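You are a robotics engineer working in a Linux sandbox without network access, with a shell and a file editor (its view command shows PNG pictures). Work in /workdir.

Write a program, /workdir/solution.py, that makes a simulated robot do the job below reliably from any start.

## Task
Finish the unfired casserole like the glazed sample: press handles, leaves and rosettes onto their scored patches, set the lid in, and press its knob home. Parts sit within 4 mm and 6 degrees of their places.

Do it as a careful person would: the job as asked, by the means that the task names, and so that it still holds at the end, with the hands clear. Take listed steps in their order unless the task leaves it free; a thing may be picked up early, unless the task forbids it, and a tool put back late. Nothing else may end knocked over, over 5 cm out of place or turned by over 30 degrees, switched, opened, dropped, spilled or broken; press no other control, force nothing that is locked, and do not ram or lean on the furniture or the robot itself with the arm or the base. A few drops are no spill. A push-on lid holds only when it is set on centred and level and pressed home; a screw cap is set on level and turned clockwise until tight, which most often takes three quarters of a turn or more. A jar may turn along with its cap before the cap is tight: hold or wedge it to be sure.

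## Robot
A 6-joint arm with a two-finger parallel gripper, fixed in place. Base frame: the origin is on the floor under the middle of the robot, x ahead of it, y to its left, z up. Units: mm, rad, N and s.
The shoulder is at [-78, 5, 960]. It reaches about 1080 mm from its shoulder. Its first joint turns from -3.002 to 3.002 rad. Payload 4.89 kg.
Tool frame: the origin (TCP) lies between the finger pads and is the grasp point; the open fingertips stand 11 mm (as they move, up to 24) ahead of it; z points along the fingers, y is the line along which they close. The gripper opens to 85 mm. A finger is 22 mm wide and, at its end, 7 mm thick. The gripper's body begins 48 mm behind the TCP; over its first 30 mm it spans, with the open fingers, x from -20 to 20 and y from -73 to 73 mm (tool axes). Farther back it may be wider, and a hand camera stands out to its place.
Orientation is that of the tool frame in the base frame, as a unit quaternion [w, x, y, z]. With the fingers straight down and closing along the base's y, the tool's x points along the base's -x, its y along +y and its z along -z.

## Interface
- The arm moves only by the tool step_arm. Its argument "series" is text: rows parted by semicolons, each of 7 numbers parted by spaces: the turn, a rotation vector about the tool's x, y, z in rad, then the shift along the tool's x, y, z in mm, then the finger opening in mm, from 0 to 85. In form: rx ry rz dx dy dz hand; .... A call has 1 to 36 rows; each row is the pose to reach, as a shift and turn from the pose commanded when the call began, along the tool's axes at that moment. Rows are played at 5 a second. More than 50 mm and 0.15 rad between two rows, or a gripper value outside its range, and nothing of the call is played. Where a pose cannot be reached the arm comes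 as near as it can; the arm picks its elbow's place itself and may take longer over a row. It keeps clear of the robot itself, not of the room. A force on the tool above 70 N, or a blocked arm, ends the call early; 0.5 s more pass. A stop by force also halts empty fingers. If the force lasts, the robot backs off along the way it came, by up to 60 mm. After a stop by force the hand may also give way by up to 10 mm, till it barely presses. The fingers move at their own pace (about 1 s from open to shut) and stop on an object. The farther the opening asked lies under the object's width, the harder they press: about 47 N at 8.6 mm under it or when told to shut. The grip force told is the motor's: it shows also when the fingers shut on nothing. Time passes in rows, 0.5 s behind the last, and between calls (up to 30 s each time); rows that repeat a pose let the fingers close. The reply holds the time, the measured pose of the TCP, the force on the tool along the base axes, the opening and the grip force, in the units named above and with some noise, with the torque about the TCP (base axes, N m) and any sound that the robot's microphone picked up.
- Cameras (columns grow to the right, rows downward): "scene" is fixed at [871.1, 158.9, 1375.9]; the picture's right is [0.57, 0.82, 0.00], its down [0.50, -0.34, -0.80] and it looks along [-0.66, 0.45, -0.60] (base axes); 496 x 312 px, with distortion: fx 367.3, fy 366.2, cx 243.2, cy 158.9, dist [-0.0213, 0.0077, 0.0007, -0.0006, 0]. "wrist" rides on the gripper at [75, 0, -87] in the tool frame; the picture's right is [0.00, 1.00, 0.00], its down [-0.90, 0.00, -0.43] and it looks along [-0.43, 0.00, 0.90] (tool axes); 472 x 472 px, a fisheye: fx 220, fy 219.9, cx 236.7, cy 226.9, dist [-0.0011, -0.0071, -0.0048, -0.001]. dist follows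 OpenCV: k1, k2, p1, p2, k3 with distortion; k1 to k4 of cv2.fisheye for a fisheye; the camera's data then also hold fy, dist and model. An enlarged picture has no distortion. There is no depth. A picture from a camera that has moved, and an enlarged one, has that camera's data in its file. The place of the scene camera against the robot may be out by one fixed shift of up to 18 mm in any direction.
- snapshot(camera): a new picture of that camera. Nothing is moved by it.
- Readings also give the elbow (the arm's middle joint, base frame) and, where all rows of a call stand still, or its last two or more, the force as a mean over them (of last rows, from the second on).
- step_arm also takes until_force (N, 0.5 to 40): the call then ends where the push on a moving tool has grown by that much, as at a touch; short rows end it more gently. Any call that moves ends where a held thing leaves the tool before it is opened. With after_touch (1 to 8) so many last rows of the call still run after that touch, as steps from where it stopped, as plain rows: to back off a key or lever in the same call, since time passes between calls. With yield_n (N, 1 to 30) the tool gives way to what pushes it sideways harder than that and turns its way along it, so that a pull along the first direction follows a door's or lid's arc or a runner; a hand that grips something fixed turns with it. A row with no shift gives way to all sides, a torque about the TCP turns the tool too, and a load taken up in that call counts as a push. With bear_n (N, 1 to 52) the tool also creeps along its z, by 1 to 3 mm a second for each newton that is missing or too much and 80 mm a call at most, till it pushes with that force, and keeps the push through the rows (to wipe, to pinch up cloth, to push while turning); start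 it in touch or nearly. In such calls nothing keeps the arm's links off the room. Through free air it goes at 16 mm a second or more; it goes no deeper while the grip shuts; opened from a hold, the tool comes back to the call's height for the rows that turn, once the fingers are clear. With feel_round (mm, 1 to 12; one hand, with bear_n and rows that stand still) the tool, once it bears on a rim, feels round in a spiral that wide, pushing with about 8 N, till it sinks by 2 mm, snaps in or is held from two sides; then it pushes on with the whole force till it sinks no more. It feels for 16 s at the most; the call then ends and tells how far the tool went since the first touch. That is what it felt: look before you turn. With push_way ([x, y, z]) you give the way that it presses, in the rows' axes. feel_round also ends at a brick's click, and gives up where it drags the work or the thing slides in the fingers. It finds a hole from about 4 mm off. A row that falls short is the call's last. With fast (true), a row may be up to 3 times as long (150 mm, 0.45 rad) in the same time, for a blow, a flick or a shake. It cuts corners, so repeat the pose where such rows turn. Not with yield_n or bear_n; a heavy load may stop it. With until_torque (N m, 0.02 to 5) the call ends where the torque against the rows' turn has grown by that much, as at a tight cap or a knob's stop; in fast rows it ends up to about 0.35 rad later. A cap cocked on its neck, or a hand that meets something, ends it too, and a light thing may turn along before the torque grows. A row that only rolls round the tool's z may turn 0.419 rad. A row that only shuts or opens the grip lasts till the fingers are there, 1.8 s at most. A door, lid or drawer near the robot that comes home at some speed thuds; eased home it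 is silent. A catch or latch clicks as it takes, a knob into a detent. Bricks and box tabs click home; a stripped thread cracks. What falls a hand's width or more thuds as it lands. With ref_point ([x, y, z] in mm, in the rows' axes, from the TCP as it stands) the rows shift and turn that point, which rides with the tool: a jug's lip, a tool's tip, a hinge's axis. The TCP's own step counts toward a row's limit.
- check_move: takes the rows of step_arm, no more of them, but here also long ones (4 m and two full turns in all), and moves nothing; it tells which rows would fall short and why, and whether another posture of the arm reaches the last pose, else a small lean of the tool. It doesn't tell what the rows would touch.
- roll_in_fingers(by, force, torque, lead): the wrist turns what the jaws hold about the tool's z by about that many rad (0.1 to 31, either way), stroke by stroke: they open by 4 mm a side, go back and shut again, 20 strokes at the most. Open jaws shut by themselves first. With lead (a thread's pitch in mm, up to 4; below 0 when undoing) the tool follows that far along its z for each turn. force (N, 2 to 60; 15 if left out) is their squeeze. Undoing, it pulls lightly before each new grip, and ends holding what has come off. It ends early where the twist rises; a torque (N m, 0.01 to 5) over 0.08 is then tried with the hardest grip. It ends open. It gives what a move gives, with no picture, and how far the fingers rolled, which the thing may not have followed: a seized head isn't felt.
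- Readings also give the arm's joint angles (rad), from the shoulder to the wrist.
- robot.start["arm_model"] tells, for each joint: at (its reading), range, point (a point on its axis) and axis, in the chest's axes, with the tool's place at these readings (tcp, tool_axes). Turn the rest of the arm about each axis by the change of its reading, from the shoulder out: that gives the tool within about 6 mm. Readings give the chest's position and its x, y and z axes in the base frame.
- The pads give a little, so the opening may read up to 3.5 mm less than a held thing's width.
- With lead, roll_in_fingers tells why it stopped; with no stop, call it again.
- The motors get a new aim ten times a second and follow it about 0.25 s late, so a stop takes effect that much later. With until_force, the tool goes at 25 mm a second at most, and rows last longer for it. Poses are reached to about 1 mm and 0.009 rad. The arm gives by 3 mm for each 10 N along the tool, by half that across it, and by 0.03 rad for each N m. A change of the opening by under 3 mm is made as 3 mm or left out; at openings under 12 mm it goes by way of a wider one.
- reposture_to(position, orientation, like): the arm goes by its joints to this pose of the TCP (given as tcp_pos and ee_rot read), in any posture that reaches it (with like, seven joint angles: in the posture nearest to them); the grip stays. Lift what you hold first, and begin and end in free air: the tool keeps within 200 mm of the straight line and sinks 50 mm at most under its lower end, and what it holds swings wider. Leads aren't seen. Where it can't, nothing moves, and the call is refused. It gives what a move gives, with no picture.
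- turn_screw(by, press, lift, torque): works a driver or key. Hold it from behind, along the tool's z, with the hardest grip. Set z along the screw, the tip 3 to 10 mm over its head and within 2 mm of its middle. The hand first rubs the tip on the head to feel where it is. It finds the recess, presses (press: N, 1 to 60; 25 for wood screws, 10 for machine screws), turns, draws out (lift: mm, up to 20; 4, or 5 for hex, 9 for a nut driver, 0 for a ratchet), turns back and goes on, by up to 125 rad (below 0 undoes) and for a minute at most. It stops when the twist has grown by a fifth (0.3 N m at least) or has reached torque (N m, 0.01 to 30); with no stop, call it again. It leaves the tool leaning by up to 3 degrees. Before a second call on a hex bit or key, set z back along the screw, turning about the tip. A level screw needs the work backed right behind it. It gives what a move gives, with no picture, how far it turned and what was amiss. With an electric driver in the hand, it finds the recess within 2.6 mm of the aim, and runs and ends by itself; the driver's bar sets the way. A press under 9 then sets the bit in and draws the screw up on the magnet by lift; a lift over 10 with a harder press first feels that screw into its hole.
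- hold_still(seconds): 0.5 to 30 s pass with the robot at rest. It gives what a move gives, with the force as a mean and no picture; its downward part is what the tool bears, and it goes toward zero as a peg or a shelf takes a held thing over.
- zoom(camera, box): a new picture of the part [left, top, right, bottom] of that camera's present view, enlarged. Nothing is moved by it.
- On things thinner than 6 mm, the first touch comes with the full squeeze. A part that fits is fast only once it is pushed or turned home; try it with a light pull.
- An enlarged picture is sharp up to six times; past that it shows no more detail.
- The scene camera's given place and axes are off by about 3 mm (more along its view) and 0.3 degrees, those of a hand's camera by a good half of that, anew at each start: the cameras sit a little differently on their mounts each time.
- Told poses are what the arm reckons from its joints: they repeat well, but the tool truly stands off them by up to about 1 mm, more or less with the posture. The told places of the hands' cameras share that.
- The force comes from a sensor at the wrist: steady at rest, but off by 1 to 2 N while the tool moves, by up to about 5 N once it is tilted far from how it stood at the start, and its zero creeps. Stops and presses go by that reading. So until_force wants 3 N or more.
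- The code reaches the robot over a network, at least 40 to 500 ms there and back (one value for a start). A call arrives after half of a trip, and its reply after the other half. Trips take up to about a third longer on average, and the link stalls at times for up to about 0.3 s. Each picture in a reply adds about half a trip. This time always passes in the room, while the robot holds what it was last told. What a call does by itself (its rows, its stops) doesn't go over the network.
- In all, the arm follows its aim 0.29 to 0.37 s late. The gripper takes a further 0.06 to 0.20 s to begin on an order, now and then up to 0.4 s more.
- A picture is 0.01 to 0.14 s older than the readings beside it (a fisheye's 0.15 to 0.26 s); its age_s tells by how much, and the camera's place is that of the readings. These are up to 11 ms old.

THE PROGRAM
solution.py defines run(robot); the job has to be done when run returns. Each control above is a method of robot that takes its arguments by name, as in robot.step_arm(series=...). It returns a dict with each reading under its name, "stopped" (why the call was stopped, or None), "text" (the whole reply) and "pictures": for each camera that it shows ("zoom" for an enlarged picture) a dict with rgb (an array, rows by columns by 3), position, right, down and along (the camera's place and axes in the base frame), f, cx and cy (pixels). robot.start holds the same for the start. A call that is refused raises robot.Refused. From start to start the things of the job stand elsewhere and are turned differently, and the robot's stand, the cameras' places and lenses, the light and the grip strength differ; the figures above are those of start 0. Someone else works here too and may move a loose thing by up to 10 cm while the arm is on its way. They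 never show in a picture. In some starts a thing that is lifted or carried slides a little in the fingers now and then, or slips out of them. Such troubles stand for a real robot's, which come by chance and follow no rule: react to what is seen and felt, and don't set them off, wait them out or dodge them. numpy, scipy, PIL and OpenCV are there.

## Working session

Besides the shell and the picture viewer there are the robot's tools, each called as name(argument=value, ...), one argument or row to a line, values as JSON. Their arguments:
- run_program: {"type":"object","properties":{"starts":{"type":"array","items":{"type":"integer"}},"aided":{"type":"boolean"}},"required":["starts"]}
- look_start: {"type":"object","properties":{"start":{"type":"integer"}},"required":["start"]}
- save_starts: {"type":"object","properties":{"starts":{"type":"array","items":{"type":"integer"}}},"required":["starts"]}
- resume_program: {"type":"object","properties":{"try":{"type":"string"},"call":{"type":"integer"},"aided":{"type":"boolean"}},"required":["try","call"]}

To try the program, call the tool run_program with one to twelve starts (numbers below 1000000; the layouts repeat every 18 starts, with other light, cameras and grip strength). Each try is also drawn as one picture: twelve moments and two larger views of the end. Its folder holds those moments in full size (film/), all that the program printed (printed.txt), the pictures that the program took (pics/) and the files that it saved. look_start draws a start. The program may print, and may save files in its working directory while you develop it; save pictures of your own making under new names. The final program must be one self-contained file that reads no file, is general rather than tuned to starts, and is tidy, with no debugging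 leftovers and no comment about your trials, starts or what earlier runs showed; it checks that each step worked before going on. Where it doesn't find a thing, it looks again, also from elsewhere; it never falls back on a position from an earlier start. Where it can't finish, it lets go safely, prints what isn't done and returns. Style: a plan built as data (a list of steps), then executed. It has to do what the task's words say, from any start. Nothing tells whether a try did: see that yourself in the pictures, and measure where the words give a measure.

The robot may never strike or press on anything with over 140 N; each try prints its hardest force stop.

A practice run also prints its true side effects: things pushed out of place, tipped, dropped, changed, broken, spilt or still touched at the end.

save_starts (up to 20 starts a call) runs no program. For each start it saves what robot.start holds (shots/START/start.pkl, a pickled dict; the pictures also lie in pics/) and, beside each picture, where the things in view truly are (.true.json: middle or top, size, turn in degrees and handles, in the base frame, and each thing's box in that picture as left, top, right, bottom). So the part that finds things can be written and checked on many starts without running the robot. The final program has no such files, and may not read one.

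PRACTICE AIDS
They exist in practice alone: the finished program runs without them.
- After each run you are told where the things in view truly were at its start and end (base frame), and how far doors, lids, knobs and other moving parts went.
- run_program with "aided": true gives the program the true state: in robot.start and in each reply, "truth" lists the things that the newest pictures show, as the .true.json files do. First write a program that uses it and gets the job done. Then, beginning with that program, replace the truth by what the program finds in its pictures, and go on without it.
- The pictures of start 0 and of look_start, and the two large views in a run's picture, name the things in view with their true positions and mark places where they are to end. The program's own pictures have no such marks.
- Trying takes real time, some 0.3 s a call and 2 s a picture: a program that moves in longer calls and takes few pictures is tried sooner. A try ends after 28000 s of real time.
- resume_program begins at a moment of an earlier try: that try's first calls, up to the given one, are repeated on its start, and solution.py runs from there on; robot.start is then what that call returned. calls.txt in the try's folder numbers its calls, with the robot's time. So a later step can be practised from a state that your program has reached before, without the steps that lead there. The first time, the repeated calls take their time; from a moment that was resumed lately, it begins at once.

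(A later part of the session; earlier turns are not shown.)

```bash
cd /workdir; cat dev/job1.py; cat tmp/show.py; cat dev/lib1.py | head -120
```

```text
import pickle
@dataclass(frozen=True)
class Kind:
    name: str
    width: float
    grip: float
    ease: float
    hold: float
    ahead: float
    height: float
    folds: int
HANDLE=Kind('loop handle',11.2,8.4,19.2,27,11,33,2); LEAF=Kind('clay leaf',16.8,14,22.3,2.2,24.3,8,2); ROSETTE=Kind('clay rosette',24,21,28.5,2.8,24.2,8,8)
CAM=frame((75,0,-87),(-0.4324,0,0.9017),(0,1,0))
def project(p,X):
    d=np.atleast_2d(X)-p['position']; c=np.stack([d@p['right'],d@p['down'],d@p['along']],-1)
    r=np.hypot(c[:,0],c[:,1])+1e-9; th=np.arctan2(r,c[:,2]); return c[:,:2]*(th/r)[:,None]*p['f']+[p['cx'],p['cy']]
def seat_of(pot,angle): return pot@pose(turn=UP*angle)@frame((87.6,0,93),(1,0,1),(0,1,0))
class Job:
    def __init__(s,robot): s.r=robot; s.a=Arm(robot); s.log=[]; s.known={}; s.truth=robot.start['truth']; s.pot=None
    def keep(s,o,k,tag):
        s.truth=o['truth']; s.log.append(dict(o['pictures'][k],tag=tag,tool=s.a.tool,w=s.a.width,truth=o['truth'],pot=s.pot)); s.see()
    def see(s):
        for t in s.truth:
            if t['name']=='unfired casserole': s.pot=pose((*t['centre'][:2],740),UP*rad(t['yaw']+270))
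    def snap(s,tag): s.keep(s.r.snapshot(camera='wrist'),'wrist',tag)
    def zoom(s,X,r,tag):
        q=dict(s.r.start['pictures']['wrist']); C=s.a.tool@CAM; q.update(position=C[:3,3],right=C[:3,0],down=C[:3,1],along=C[:3,2])
        u=project(q,X)[0]; h=np.clip(np.arctan(r/norm(X-C[:3,3]))*q['f'],39.5,200); u=np.clip(u,h,471.9-h)
        s.keep(s.r.zoom(camera='wrist',box=[int(u[0]-h),int(u[1]-h),int(u[0]+h),int(u[1]+h)]),'zoom',tag)
    def look(s,X,dist,x,d=UP,hand=85,**kw):
        u=s.a.outward(X)
        for lean in (0,.15,.3,.45,.6):
            e=unit(d-u*lean); T=frame(X+e*dist,-e,x)@pose(-CAM[:3,3])
            if s.a.reaches(T): break
        return T
    def find(s,name,near,zmax=800):
        c=[t for t in s.truth if t['name']==name and t['centre'][2]<zmax]
        t=min(c,key=lambda t:norm(t['centre']-near)); return pose((*t['centre'][:2],round(t['foot_top_z'][0]/5)*5),UP*rad(t['yaw']))
    def survey(s):
        a=s.a; sc=s.r.start['pictures']['scene']; aim=np.array(sc['position'])+np.array(sc['along'])*(780-sc['position'][2])/sc['along'][2]
        u=a.outward(aim); X=aim+40*u; X[2]=740; a.rise(1050); a.move(s.look(X,510,-u)); s.snap('over'); tr=s.truth
        c=s.pot[:3,3]+UP*100; u=a.outward(c); a.move(s.look(c-UP*100,480,-u)); s.snap('over2'); s.all=s.truth+tr+s.r.start['truth']; b=bearing(s.pot[:3,0])
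        for da,el,sg in ((50,55,-1),(0,60,0),(-50,55,1)):
            az=b+rad(da); d=level(az)*np.cos(rad(el))+UP*np.sin(rad(el))
            a.move(s.look(c,270,level(az+sg*np.pi/2),d)); s.zoom(c,135,'pot')
    def grip_for(s,kind,part,seat):
        a=s.a; best=None
        for lean in rad([0,10,15,20,25]):
            G=pose((0,0,kind.hold+(11*np.sin(lean) if kind.ahead>20 else 0)),(0,lean,0))@frame((0,0,kind.ahead),-UP,(1,0,0))
            for k in range(kind.folds):
                P=part@pose(turn=UP*2*np.pi*k/kind.folds)
                for flip in (0,1):
                    S=seat@pose(turn=UP*np.pi*flip)
                    if a.reaches(P@G,moved(P@G,UP*100),S@G,S@pose((0,0,45))@G):
                        cost=abs(a.solve(P@G)[5])*.5+abs(a.solve(S@G)[5])+.3*abs(a.solve(P@G)[5]-a.solve(S@G)[5])
                        if best is None or cost<best[0]: best=cost,P,S,G,flip,lean
            if best: return best[1:]
    def pick(s,kind,angle):
        a=s.a; s.truth=s.all; part=s.find(kind.name,s.pot[:3,3])
        s.all=[t for t in s.all if not(t['name']==kind.name and norm(t['centre'][:2]-part[:2,3])<5)]
        for k in range(4):
            P,S,G,flip,lean=s.grip_for(kind,part,seat_of(s.pot,angle)); X=P[:3,3]
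            T=s.look(X,210,P[:3,0]); a.rise(940 if k==0 else 880)
            a.move(*([at_height(T,940)] if k==0 else []),T,hand=kind.width+14); s.zoom(X+UP*8,45,'look '+kind.name)
            new=s.find(kind.name,X)
            if norm(new[:3,3]-X)>5: part=new; print('moved'); continue
            a.move(moved(P@G,UP*(kind.height+6))); s.zoom(X+UP*8,45,'pre '+kind.name)
            new=s.find(kind.name,X)
            if norm(new[:3,3]-X)>5: part=new; print('moved late'); continue
            if a.move(P@G,step=5,touch=5): print('bump'); continue
            a.still(6,kind.grip)
            if a.squeeze>8 and abs(a.width-kind.width)<2.5: return P,G,flip
            print('missed',a.width,a.squeeze); a.still(3,kind.width+14); s.snap('missed'); part=s.find(kind.name,X)
    def press_on(s,kind,angle):
        a=s.a; P,G,flip=s.pick(kind,angle); c=s.pot[:3,3]; z=777+kind.height
        seat=lambda:seat_of(s.pot,angle)@pose(turn=UP*np.pi*flip)
        b=bearing(s.pot[:3,0]); back=bearing(-a.outward(c)); a0=back+wrap(bearing(P[:3,3]-c)-back); a1=back+wrap(b+angle-back); n=int(abs(a1-a0)/0.45)+1
        up=at_height(P,z); q0=a.solve(up@G); end=frame(c+level(a1)*160+UP*(z-740),UP,seat()[:3,0]); way=[up@G]
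        q1=a.solve(end@G); r0=norm((P[:3,3]-c)[:2])
        print(kind.name[5:],np.degrees(np.arccos(-G[2,2])).round(),a.squeeze)
        spin=-(q1[5]-q0[5])+(q1[0]-q0[0]); spin+=wrap(bearing(end[:3,0])-bearing(P[:3,0])-spin)
        for k in range(1,n+1):
            az=a0+(a1-a0)*k/n; r=175 if k<n else 160
            way.append(pose(c+level(az)*r+UP*(z-740),UP*(bearing(P[:3,0])+spin*k/n))@G)
        a.move(way[0])
        a.move(*way[1:],seat()@pose((0,0,45))@G,step=30)
        s.zoom(seat()[:3,3]*.6+.4*(c+UP*120),110,'hoverw '+kind.name); s.zoom((a.tool@inv(G))[:3,3],40,'hover '+kind.name)
        for k in range(5):
            S=seat(); nrm=S[:3,2]; down=unit(nrm-UP*np.sqrt(2))
            a.move(S@pose((0,0,3))@G); a.still(3); f0=a.force
            hit=a.move(S@pose((0,0,-5))@G,step=0.5,touch=2); d0=(inv(S)@a.tool@inv(G))[:3,3]
            a.play([moved(a.aim,(-nrm+.15*down)*3)]*5); F=a.force-f0
            s.zoom(S[:3,3]+nrm*6,40,'pressed '+kind.name); t0=s.find(kind.name,S[:3,3],900)
            a.still(5,kind.ease); s.zoom(S[:3,3]+nrm*6,40,'eased '+kind.name); t1=s.find(kind.name,S[:3,3],900)
            s.zoom(seat()[:3,3]*.6+.4*(c+UP*120),110,'easedw '+kind.name)
            slid=(t1-t0)[:2,3]@level(b+angle)[:2]/.707
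            print('  ',hit,d0.round(1),'F',(S[:3,:3].T@F).round(1),'slid',round(slid,1))
            if slid<1.6: break
            a.aim=a.tool; a.still(5,kind.grip)
        a.aim=a.tool; S=seat(); a.move(moved(a.aim,nrm*40)); a.move(s.look(S[:3,3],165,S[:3,0],nrm,hand=None)); s.zoom(S[:3,3],45,'check '+kind.name)
    def lid(s):
        a=s.a; s.truth=s.all; L=s.find('knobless lid',s.pot[:3,3]); X=L[:3,3]; u=a.outward(X)
        T=s.look(X,240,-u); a.rise(960); a.move(at_height(T,960),T,hand=36); s.zoom(X,85,'look lid'); L=s.find('knobless lid',X); L=frame(L[:3,3],UP,-u); X=L[:3,3]
        for lean in rad([0,10,15,20,25,30]):
            G=pose((0,0,25+11*np.sin(lean)),(0,lean,0))@frame((0,0,24.3),-UP,(1,0,0))
            if a.reaches(L@G,moved(L@G,UP*140)): break
        a.move(moved(L@G,UP*30)); s.zoom(X,85,'pre lid'); a.move(L@G,step=5,touch=5); a.still(6,0); print('lid lean',np.degrees(lean),a.width,a.squeeze)
        S=frame(s.pot[:3,3]+UP*116,UP,-u); a.move(at_height(L,885)@G,at_height(S,885)@G,step=30); s.zoom(S[:3,3],110,'hover lid')
        S=frame(s.pot[:3,3]+UP*116,UP,-u); a.move(at_height(S,872)@G); a.still(3); a.move(at_height(S,845)@G,step=2,touch=3); print('  lid at',((a.tool@inv(G))[:3,3]-S[:3,3]).round(1))
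        s.zoom(S[:3,3],110,'touch lid'); a.still(4,36); a.move(moved(a.aim,UP*50)); a.move(s.look(S[:3,3],200,-a.outward(S[:3,3]))); s.zoom(S[:3,3],100,'check lid'); s.zoom(S[:3,3]+UP*35,30,'stub')
        s.L=s.find('knobless lid',S[:3,3],900)
    def knob(s):
        a=s.a; s.truth=s.all; K=s.find('clay knob',s.pot[:3,3]); X=K[:3,3]; u=a.outward(X)
        T=s.look(X,240,-u); a.rise(960); a.move(at_height(T,960),T,hand=56); s.zoom(X+UP*20,45,'look knob'); K=s.find('clay knob',X); K=frame(K[:3,3],UP,-u); X=K[:3,3]
        G=frame((0,0,33),-UP,(1,0,0)); a.move(moved(K@G,UP*30)); s.zoom(X+UP*20,45,'pre knob'); a.move(K@G,step=5,touch=5); a.still(6,0); print('knob',a.width,a.squeeze)
        S=frame((*s.L[:2,3],879),UP,-a.outward(s.L[:3,3])); a.move(at_height(K,915)@G,at_height(S,915)@G,step=30); s.zoom(S[:3,3],100,'hover knob')
        a.move(at_height(S,895)@G); a.still(3); f0=a.force; a.move(at_height(S,870)@G,step=1,touch=4); z0=a.tool[2,3]; print('  knob at',((a.tool@inv(G))[:3,3]-S[:3,3]).round(1))
        for k in range(10):
            o=a.play([moved(a.aim,-UP*2.5)]*4); print(round((a.force-f0)[2]),*[l for l in o['text'].split('\n') if 'heard' in l],end=' ')
            if 'snap' in o['text'] or (a.force-f0)[2]>50: break
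        s.zoom(S[:3,3]+UP*20,45,'pressed knob')
        a.move(at_height(a.aim,z0+4)); a.still(4); print('  pull',(a.force-f0).round(1)); a.move(at_height(a.aim,z0-8),step=1,touch=3); a.still(4,56); a.move(moved(a.aim,UP*50))
        c=s.pot[:3,3]+UP*100; b=bearing(s.pot[:3,0])
        for da,el,sg in ((50,55,-1),(-50,55,1)):
            az=b+rad(da); d=level(az)*np.cos(rad(el))+UP*np.sin(rad(el))
            a.move(s.look(c,270,level(az+sg*np.pi/2),d),hand=85); s.zoom(c,135,'final')
def run(robot):
    j=Job(robot)
    try:
        j.survey()
        for kind,ang in ((HANDLE,90),(HANDLE,-90),(LEAF,54),(LEAF,-54),(ROSETTE,18),(ROSETTE,-18)):
            try: j.press_on(kind,rad(ang))
            except Slipped:
                a=j.a; X=a.tool[:3,3].copy(); X[2]=740; print('SLIP',a.tool[:3,3]); a.rise(940); a.move(j.look(X,320,-a.outward(X)),hand=85); j.snap('slip'); j.zoom(X,120,'slip')
        j.lid(); j.knob()
    finally: pickle.dump(j.log,open('log.pkl','wb'))
import sys,pickle,cv2,numpy as np,re
L=pickle.load(open(sys.argv[1]+'/log.pkl','rb')); pat=sys.argv[2]; n=int(sys.argv[3]); sz=int(sys.argv[4]) if len(sys.argv)>4 else 472
ims=[]
for i,l in enumerate(L):
    if re.search(pat,f"{i} {l['tag']}"):
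        im=cv2.resize(np.ascontiguousarray(l['rgb'][...,::-1]),(sz,sz),interpolation=cv2.INTER_AREA); cv2.putText(im,f"{i} {l['tag']}",(4,14),0,0.5,(255,255,0),1,cv2.LINE_AA); ims.append(im)
while len(ims)%n: ims.append(np.zeros_like(ims[0]))
cv2.imwrite('tmp/m.png',np.vstack([np.hstack(ims[r:r+n]) for r in range(0,len(ims),n)])); print(len(ims))
import numpy as np, cv2, pickle
from scipy.spatial.transform import Rotation as Rot
UP=np.array([0,0,1.])
def unit(v):
    v=np.asarray(v,float); return v/np.linalg.norm(v)
def frame(z,x):
    z=unit(z); x=unit(np.asarray(x,float)-z*(np.asarray(x,float)@z)); return np.column_stack([x,np.cross(z,x),z])
def E(az): return np.array([np.cos(np.radians(az)),np.sin(np.radians(az)),0])
def rotvec(R): return Rot.from_matrix(R).as_rotvec()
def rotmat(v): return Rot.from_rotvec(v).as_matrix()
def project(p,X):
    d=np.atleast_2d(X)-p['position']
    c=np.stack([d@p['right'],d@p['down'],d@p['along']],-1)
    if p.get('model')=='fisheye':
        r=np.hypot(c[:,0],c[:,1])+1e-9; th=np.arctan2(r,c[:,2]); k=p['dist']
        td=th*(1+k[0]*th**2+k[1]*th**4+k[2]*th**6+k[3]*th**8)
        xy=c[:,:2]*(td/r)[:,None]
    else:
        xy=c[:,:2]/c[:,2:]
        if 'dist' in p:
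            k=p['dist']; x,y=xy.T; r2=x*x+y*y; s=1+k[0]*r2+k[1]*r2**2+k[4]*r2**3
            xy=np.stack([x*s+2*k[2]*x*y+k[3]*(r2+2*x*x), y*s+k[2]*(r2+2*y*y)+2*k[3]*x*y],-1)
    return xy*[p['f'],p.get('fy',p['f'])]+[p['cx'],p['cy']]
CAM_P=np.array([75.,0,-87]); CAM_R=np.array([[0,1,0],[-0.9017,0,-0.4324],[-0.4324,0,0.9017]]).T
MODEL={'at': [0.61401, -0.12025, 0.0, 2.02493, 1.90538, 1.57045, 0.61436], 'range': [[-2.96706, 2.96706], [-1.65806, 1.95477], [0.0, 0.0], [0.03491, 2.86234], [-1.15192, 4.76475], [-2.96706, 2.96706], [-3.05433, 3.05433]], 'point': [[60.0, 0.0, 0.0], [-19.5, 112.8, 0.0], [-19.5, 112.8, 0.0], [14.3, -23.7, 421.9], [317.0, 189.7, 293.5], [243.8, 293.5, 293.5], [325.6, 351.2, 193.5]], 'axis': [[0.0, 0.0, 1.0], [-0.5762, 0.8173, 0.0], [0.0, 0.0, 0.0], [-0.5762, 0.8173, 0.0], [0.5762, -0.8173, 0.0], [-0.8173, -0.5762, -0.0006], [0.0003, 0.0006, -1.0]], 'tcp': [325.6, 351.3, 51.5], 'tool_axes': [[-1.0, 0.0003, -0.0003], [0.0003, 1.0, 0.0006], [0.0003, 0.0006, -1.0]]}
class Kin:
    def __init__(s,start):
        m=start.get('arm_model',MODEL); A=np.array(start['chest axes'],float).T; o=np.array(start['chest position'],float)
        s.use=[i for i,a in enumerate(m['axis']) if np.linalg.norm(a)>0.5]
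        s.at=np.array(m['at'])[s.use]; s.range=np.array(m['range'])[s.use]
        s.point=np.array(m['point'])[s.use]@A.T+o; s.axis=np.array([unit(A@m['axis'][i]) for i in s.use])
        s.tcp=A@m['tcp']+o; s.tool=Rot.from_matrix(A@np.array(m['tool_axes']).T).as_matrix()
    def fk(s,q):
        R=np.eye(3); t=np.zeros(3); axes=[]; pts=[]
        for a,c,d in zip(s.axis,s.point,q-s.at):
            axes.append(R@a); pts.append(R@c+t); Q=rotmat(a*d); t=t+R@(c-Q@c); R=R@Q
        p=R@s.tcp+t
        return p,R@s.tool,np.hstack([np.cross(axes,p-np.array(pts)),300*np.array(axes)]).T
    def ik(s,p,R,q):
        q=np.array(q,float)
        for _ in range(60):
            p1,R1,J=s.fk(q); e=np.r_[p-p1,300*rotvec(R@R1.T)]
            if np.linalg.norm(e)<0.2: break
            d=np.linalg.solve(J.T@J+25*np.eye(6),J.T@e); q+=d/max(1,np.abs(d).max()/0.35)
            q[:5]=np.clip(q[:5],s.range[:5,0],s.range[:5,1])
        q[5]=(q[5]+np.pi)%(2*np.pi)-np.pi
        return q,np.linalg.norm(e)<0.5 and abs(q[5])<s.range[5,1]-0.03
class Arm:
    def __init__(s,robot):
        s.r=robot; s.kin=Kin(robot.start); s.take(robot.start); s.cp,s.cR=s.p,s.R; s.hand=85.; s.log=[]; s.f0=np.zeros(3)
    def take(s,o):
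        if 'tcp_pos' in o:
            s.o=o; s.p=np.array(o['tcp_pos'],float); w,x,y,z=o['ee_rot']; s.R=Rot.from_quat([x,y,z,w]).as_matrix()
            s.q=np.array(o['joint angles'])[s.kin.use]; s.w=o['grip_width']
        return o
    def play(s,poses,**kw):
        rows=';'.join(' '.join(f'{v:.4f}' for v in [*rotvec(s.cR.T@R),*(s.cR.T@(p-s.cp)),h]) for p,R,h in poses)
        o=s.take(s.r.step_arm(series=rows,**kw))
        if o['stopped'] or 'bear_n' in kw: s.cp,s.cR=s.p,s.R
        else: s.cp,s.cR=poses[-1][:2]
        s.hand=poses[-1][2]
        return o
    def go(s,p,R=None,hand=None,step=40,turn=0.13,hold=1,**kw):
        R=s.cR if R is None else R; hand=s.hand if hand is None else hand; p=np.array(p,float)
        rv=rotvec(s.cR.T@R); n=int(max(1,np.ceil(np.linalg.norm(p-s.cp)/step),np.ceil(np.linalg.norm(rv)/turn)))
        Rs=[s.cR@rotmat(rv*k/n) for k in range(1,n+1)]
        if np.linalg.norm(rv)>0.3:
            q,ok=s.kin.ik(p,R,s.q)
            if not ok: print('unreachable',p.round(),q.round(2))
            fine=[s.kin.fk(s.q+(q-s.q)*k/20)[1] for k in range(21)]
            n=int(max(n,np.ceil(20*max(np.linalg.norm(rotvec(a.T@b)) for a,b in zip(fine,fine[1:]))/turn)))
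            Rs=[s.kin.fk(s.q+(q-s.q)*k/n)[1] for k in range(1,n)]+[R]
        ps=[(s.cp+(p-s.cp)*(k+1)/n,Rs[k],hand) for k in range(n)]; ps+=[ps[-1]]*hold
        for i in range(0,len(ps),36):
            o=s.play(ps[i:i+36],**kw)
            if o['stopped']:
                if 'until_force' not in kw: print('STOP',o['stopped'][:70])
                break
        if not o['stopped'] and np.linalg.norm(s.p-p)>8: print('short',p.round(),(s.p-p).round())
        return o
    def stay(s,n=4,hand=None,**kw): return s.play([(s.cp,s.cR,s.hand if hand is None else hand)]*n,**kw)
    def zero(s): s.f0=np.array(s.stay(4)['mean force'])
    def F(s): return np.array(s.o.get('mean force',s.o['force']))-s.f0
    def snap(s,cam='wrist',tag=''):
        o=s.r.snapshot(camera=cam); q=o['pictures'][cam]; s.log.append(dict(q,kind=cam,tag=tag,p=s.p,R=s.R,w=s.w,truth=o.get('truth'))); s.truth=o.get('truth'); return q
    def zoom(s,X,rad,cam='wrist',tag=''):
        q=s.view(cam); u=project(q,X)[0]; h=max(39.5,rad/np.linalg.norm(X-q['position'])*q['f'])
        h=min(h,235); u=np.clip(u,h,471.9-h); o=s.r.zoom(camera=cam,box=[int(u[0]-h),int(u[1]-h),int(u[0]+h),int(u[1]+h)])
        z=o['pictures']['zoom']; s.log.append(dict(z,kind='zoom',tag=tag,p=s.p,R=s.R,w=s.w,truth=o.get('truth'))); s.truth=o.get('truth'); return z
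    def view(s,cam):
        q=dict(s.r.start.get('pictures',{}).get(cam) or dict(f=220.,fy=220.,cx=236.,cy=230.,dist=[0,0,0,0],model='fisheye'))
        if cam=='wrist':
            A=s.R@CAM_R; q.update(position=s.p+s.R@CAM_P,right=A[:,0],down=A[:,1],along=A[:,2])
        return q
    def save(s): pickle.dump(s.log,open('log.pkl','wb'))
def thing(tr,n,k=0): return [t for t in tr if t['name']==n][k]
def extra(o): return ' | '.join(l for l in o['text'].split('\n') if not l.startswith(('chest','elbow','joint','ee_rot','t:','tcp','force','mean','wrist','grip','finger','stopped in')))[:150]
class Seat:
    def __init__(s,a,c,az,h):
        s.a=a; s.c=np.array([*c[:2],0.]); s.az=az; s.h=h; s.n=unit(E(az)+UP); s.ds=unit(E(az)-UP); s.tg=E(az+90); s.Q=s.c+E(az)*87.6+UP*833; s.B=np.array([s.tg,s.ds,-s.n])
    def at(s,out,ds=0,tg=0): return s.Q+s.n*(s.h+out)+s.ds*ds+s.tg*tg
    def rep(s,tag):
        a=s.a; print(tag,'t',a.o['t'],'pos',np.round(s.B@(a.p-s.at(0)),1),'F',np.round(s.B@a.F(),1),a.w,extra(a.o))
    def tru(s,cam='scene'):
        s.a.snap(cam); out=[]; c=s.c.copy()
        for t in s.a.truth:
            if t['name']=='unfired casserole': c[:2]=t['centre'][:2]
        for t in s.a.truth:
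            d=np.array(t['centre'])-c
            if np.hypot(*d[:2])<135 and t['centre'][2]>790 and t['name']!='unfired casserole':
                out.append(f"{t['name'][5:9]} r{np.hypot(*d[:2]):.1f} az{np.degrees(np.arctan2(d[1],d[0]))%360:.1f} z{t['centre'][2]:.0f} y{t['yaw']:.0f} t{t['tilt']}")
        print('   ',c[:2],' | '.join(out)); return c
```

```bash
cd /workdir; python3 tmp/show.py runs/040_start5 '^([0-9]|1[01]) ' 4 400; python3 -c "
import pickle
L=pickle.load(open('runs/040_start5/log.pkl','rb'))
for i,l in enumerate(L): print(i,l['tag'],end='; ')
print(); print({k:(v if k not in('rgb','truth') else '') for k,v in L[0].items()}); print({k:(v if k not in('rgb','truth') else '') for k,v in L[2].items()})
for t in L[0]['truth']: print(t)
"; ls shots | head -30; ls runs
```

```text
12
0 over; 1 over2; 2 pot; 3 pot; 4 pot; 5 look loop handle; 6 pre loop handle; 7 hoverw loop handle; 8 hover loop handle; 9 pressed loop handle; 10 eased loop handle; 11 easedw loop handle; 12 pressed loop handle; 13 eased loop handle; 14 easedw loop handle; 15 pressed loop handle; 16 eased loop handle; 17 easedw loop handle; 18 check loop handle; 19 look loop handle; 20 pre loop handle; 21 hoverw loop handle; 22 hover loop handle; 23 pressed loop handle; 24 eased loop handle; 25 easedw loop handle; 26 check loop handle; 27 look clay leaf; 28 pre clay leaf; 29 hoverw clay leaf; 30 hover clay leaf; 31 pressed clay leaf; 32 eased clay leaf; 33 easedw clay leaf; 34 check clay leaf; 35 look clay leaf; 36 pre clay leaf; 37 hoverw clay leaf; 38 hover clay leaf; 39 pressed clay leaf; 40 eased clay leaf; 41 easedw clay leaf; 42 check clay leaf; 43 look clay rosette; 44 pre clay rosette; 45 hoverw clay rosette; 46 hover clay rosette; 47 pressed clay rosette; 48 eased clay rosette; 49 easedw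 clay rosette; 50 check clay rosette; 51 look clay rosette; 52 pre clay rosette; 53 hoverw clay rosette; 54 hover clay rosette; 55 pressed clay rosette; 56 eased clay rosette; 57 easedw clay rosette; 58 check clay rosette; 59 look lid; 60 pre lid; 61 hover lid; 62 touch lid; 63 check lid; 64 stub; 65 look knob; 66 pre knob; 67 hover knob; 68 pressed knob; 69 final; 70 final; 
{'position': array([ 429. ,  575.1, 1251. ]), 'right': array([-8.389e-01,  5.443e-01, -2.000e-04]), 'down': array([0.4913, 0.7574, 0.4301]), 'along': array([ 0.2343,  0.3607, -0.9028]), 'f': 220.0, 'cx': 236.7, 'cy': 226.9, 'fy': 219.9, 'dist': array([-0.0011, -0.0071, -0.0048, -0.001 ]), 'model': 'fisheye', 'age_s': 0.236, 'rgb': '', 'tag': 'over', 'tool': array([[-5.45017802e-01, -8.38422630e-01, -1.75769943e-03,
         4.71100000e+02],
       [-8.38422630e-01,  5.45019802e-01, -9.53836894e-04,
         6.38300000e+02],
       [ 1.75769943e-03,  9.53836894e-04, -9.99998000e-01,
         1.16270000e+03],
       [ 0.00000000e+00,  0.00000000e+00,  0.00000000e+00,
         1.00000000e+00]]), 'w': 85.2, 'truth': '', 'pot': None}
{'position': array([ 362. ,  486.4, 1062.9]), 'right': array([-0.0718,  0.8172,  0.5719]), 'down': array([ 0.9217, -0.1647,  0.3511]), 'along': array([ 0.3811,  0.5523, -0.7414]), 'f': 306.4, 'cx': 238.0, 'cy': 464.7, 'age_s': 0.254, 'rgb': '', 'tag': 'pot', 'tool': array([[-9.96020404e-01, -7.11105153e-02, -5.37275447e-02,
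         4.33100000e+02],
       [-8.90577121e-02,  8.17596856e-01,  5.68862114e-01,
         5.42700000e+02],
       [ 3.47539363e-03,  5.71383125e-01, -8.20676091e-01,
         9.89400000e+02],
       [ 0.00000000e+00,  0.00000000e+00,  0.00000000e+00,
         1.00000000e+00]]), 'w': 85.2, 'truth': '', 'pot': array([[-7.07106781e-01,  7.07106781e-01,  0.00000000e+00,
         3.50000000e+02],
       [-7.07106781e-01, -7.07106781e-01,  0.00000000e+00,
         6.40000000e+02],
       [ 0.00000000e+00,  0.00000000e+00,  1.00000000e+00,
         7.40000000e+02],
       [ 0.00000000e+00,  0.00000000e+00,  0.00000000e+00,
         1.00000000e+00]])}
{'name': 'loop handle', 'centre': [559.0, 577.0, 780.0], 'size': [58.0, 16.0, 33.0], 'yaw': 45.0, 'tilt': 0, 'foot_top_z': [764.0, 796.0]}
{'name': 'loop handle', 'centre': [615.0, 521.0, 780.0], 'size': [58.0, 16.0, 33.0], 'yaw': 45.0, 'tilt': 0, 'foot_top_z': [764.0, 796.0]}
{'name': 'clay leaf', 'centre': [502.0, 521.0, 769.0], 'size': [32.0, 17.0, 8.0], 'yaw': -45.0, 'tilt': 0, 'foot_top_z': [765.0, 773.0]}
{'name': 'clay leaf', 'centre': [558.0, 464.0, 769.0], 'size': [32.0, 17.0, 8.0], 'yaw': -45.0, 'tilt': 0, 'foot_top_z': [765.0, 773.0]}
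{'name': 'clay rosette', 'centre': [445.0, 465.0, 769.0], 'size': [24.0, 24.0, 8.0], 'yaw': -45.0, 'tilt': 0, 'foot_top_z': [765.0, 773.0]}
{'name': 'clay rosette', 'centre': [502.0, 408.0, 769.0], 'size': [24.0, 24.0, 8.0], 'yaw': -45.0, 'tilt': 0, 'foot_top_z': [765.0, 773.0]}
{'name': 'knobless lid', 'centre': [204.0, 827.0, 757.0], 'size': [133.0, 133.0, 35.0], 'yaw': -85.0, 'tilt': 0, 'foot_top_z': [740.0, 775.0], 'handles': [[204.0, 827.0, 769.0]]}
{'name': 'clay knob', 'centre': [282.0, 475.0, 754.0], 'size': [38.0, 38.0, 28.0], 'yaw': -115.0, 'tilt': 0, 'foot_top_z': [740.0, 768.0]}
{'name': 'glazed sample', 'centre': [491.0, 951.0, 929.0], 'size': [223.0, 197.0, 158.0], 'yaw': -45.0, 'tilt': 0, 'foot_top_z': [850.0, 1007.0]}
{'name': 'unfired casserole', 'centre': [350.0, 640.0, 803.0], 'size': [220.0, 220.0, 126.0], 'yaw': -45.0, 'tilt': 0, 'foot_top_z': [740.0, 866.0]}
{'name': 'slate slab', 'centre': [530.0, 493.0, 752.0], 'size': [170.0, 240.0, 25.0], 'yaw': -45.0, 'tilt': 0, 'foot_top_z': [740.0, 765.0]}
0
1
10
11
12
13
14
15
16
17
2
3
4
5
6
7
8
9
002_start0
003_start17
003_start8
004_start8
005_start8
006_start8
007_start8
008_start8
009_start8
010_start8
011_start8
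012_start8
013_start13
013_start16
014_start16
015_start16
016_start16
017_start16
018_start16
019_start16
020_start16
021_start16
022_start16
023_start16
024_start16
025_start16
026_start16
027_start16
027_start8
028_start16
029_start16
030_start16
031_start16
032_start16
033_start16
034_start13
035_start13
036_start13
037_start0
037_start1
037_start2
037_start3
037_start4
037_start5
037_start6
037_start7
037_start8
038_start0
039_start1
040_start0
040_start10
040_start14
040_start16
040_start5
041_start0
041_start14
041_start3
041_start8
042_start0
042_start10
042_start12
042_start3
042_start8
043_start0
043_start10
043_start12
043_start8
044_start0
044_start10
044_start12
044_start13
044_start8
```

View /workdir/tmp/m.png

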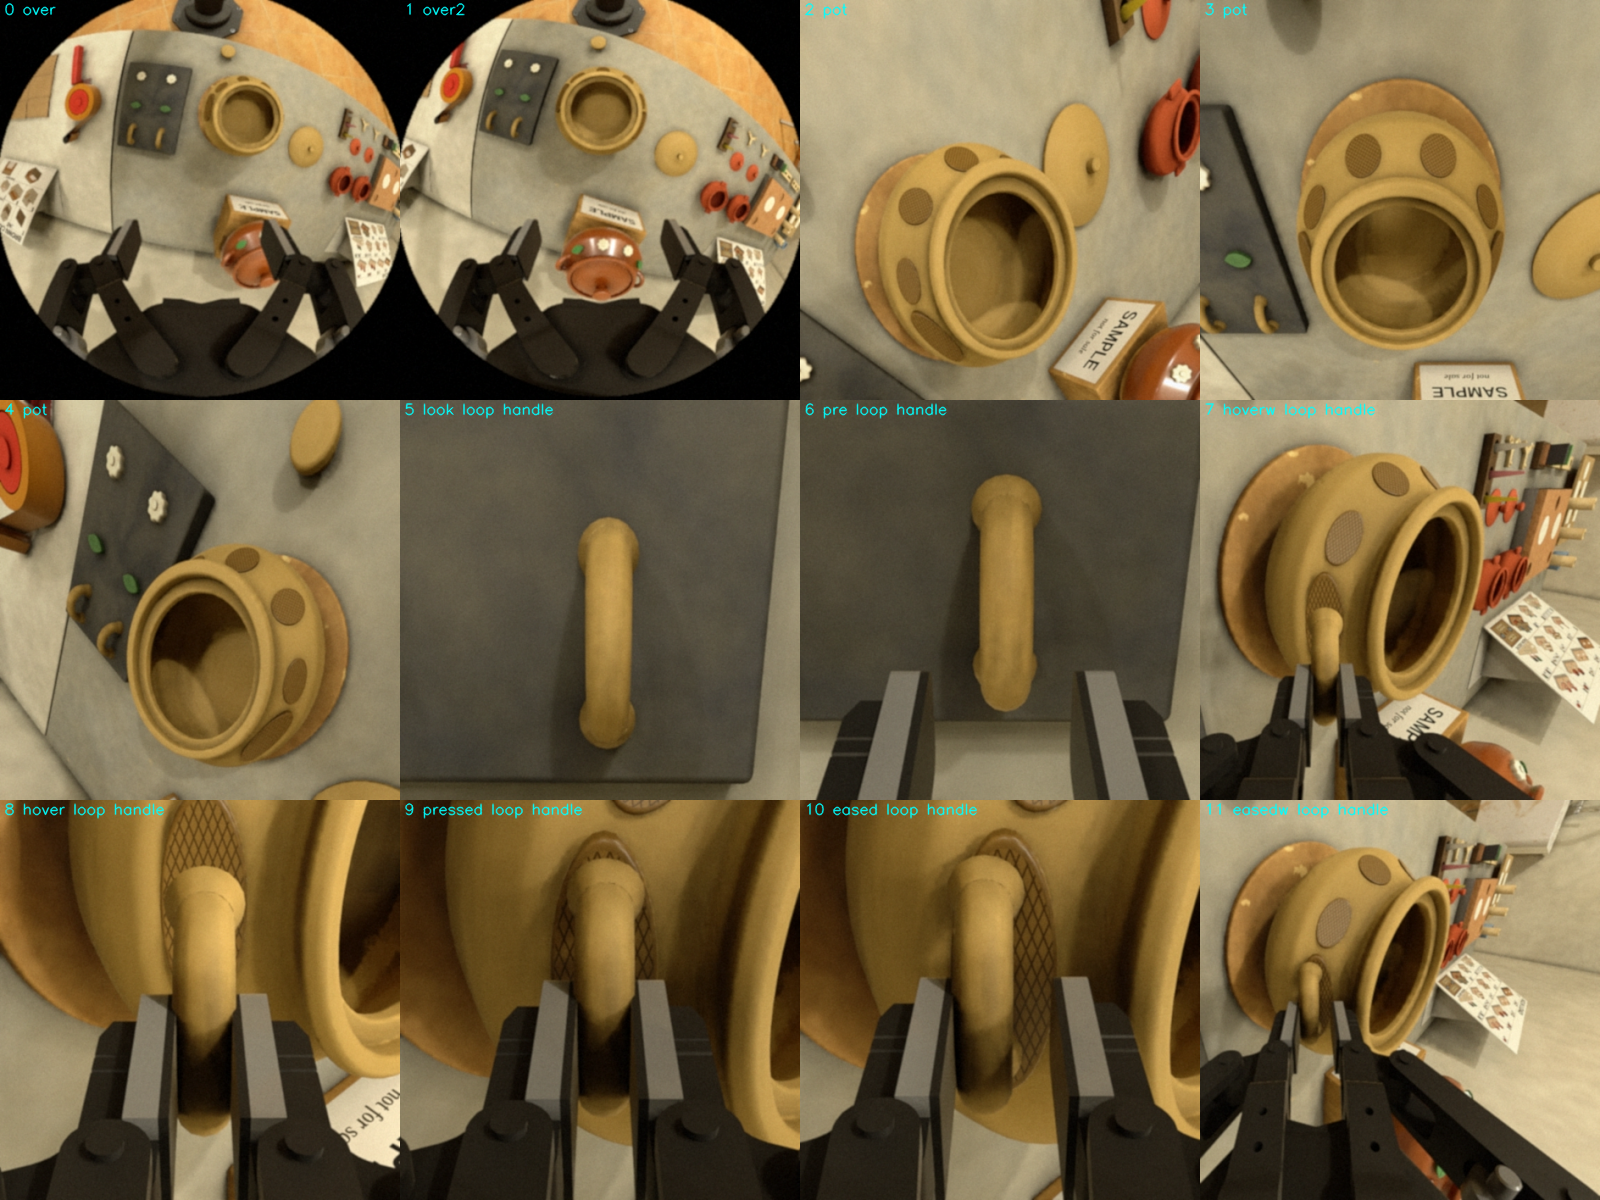

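```bash
cd /workdir; python3 tmp/show.py runs/040_start5 '^(18|26|27|28|29|30|31|32|34|43|44|45|46|47|48|50|59|60|61|63|64|65|66|67|68) ' 5 330; cp tmp/m.png tmp/a.png; python3 tmp/show.py runs/040_start14 'pot|check|hoverw' 5 330; cp tmp/m.png tmp/b.png
```

```text
25
20
```

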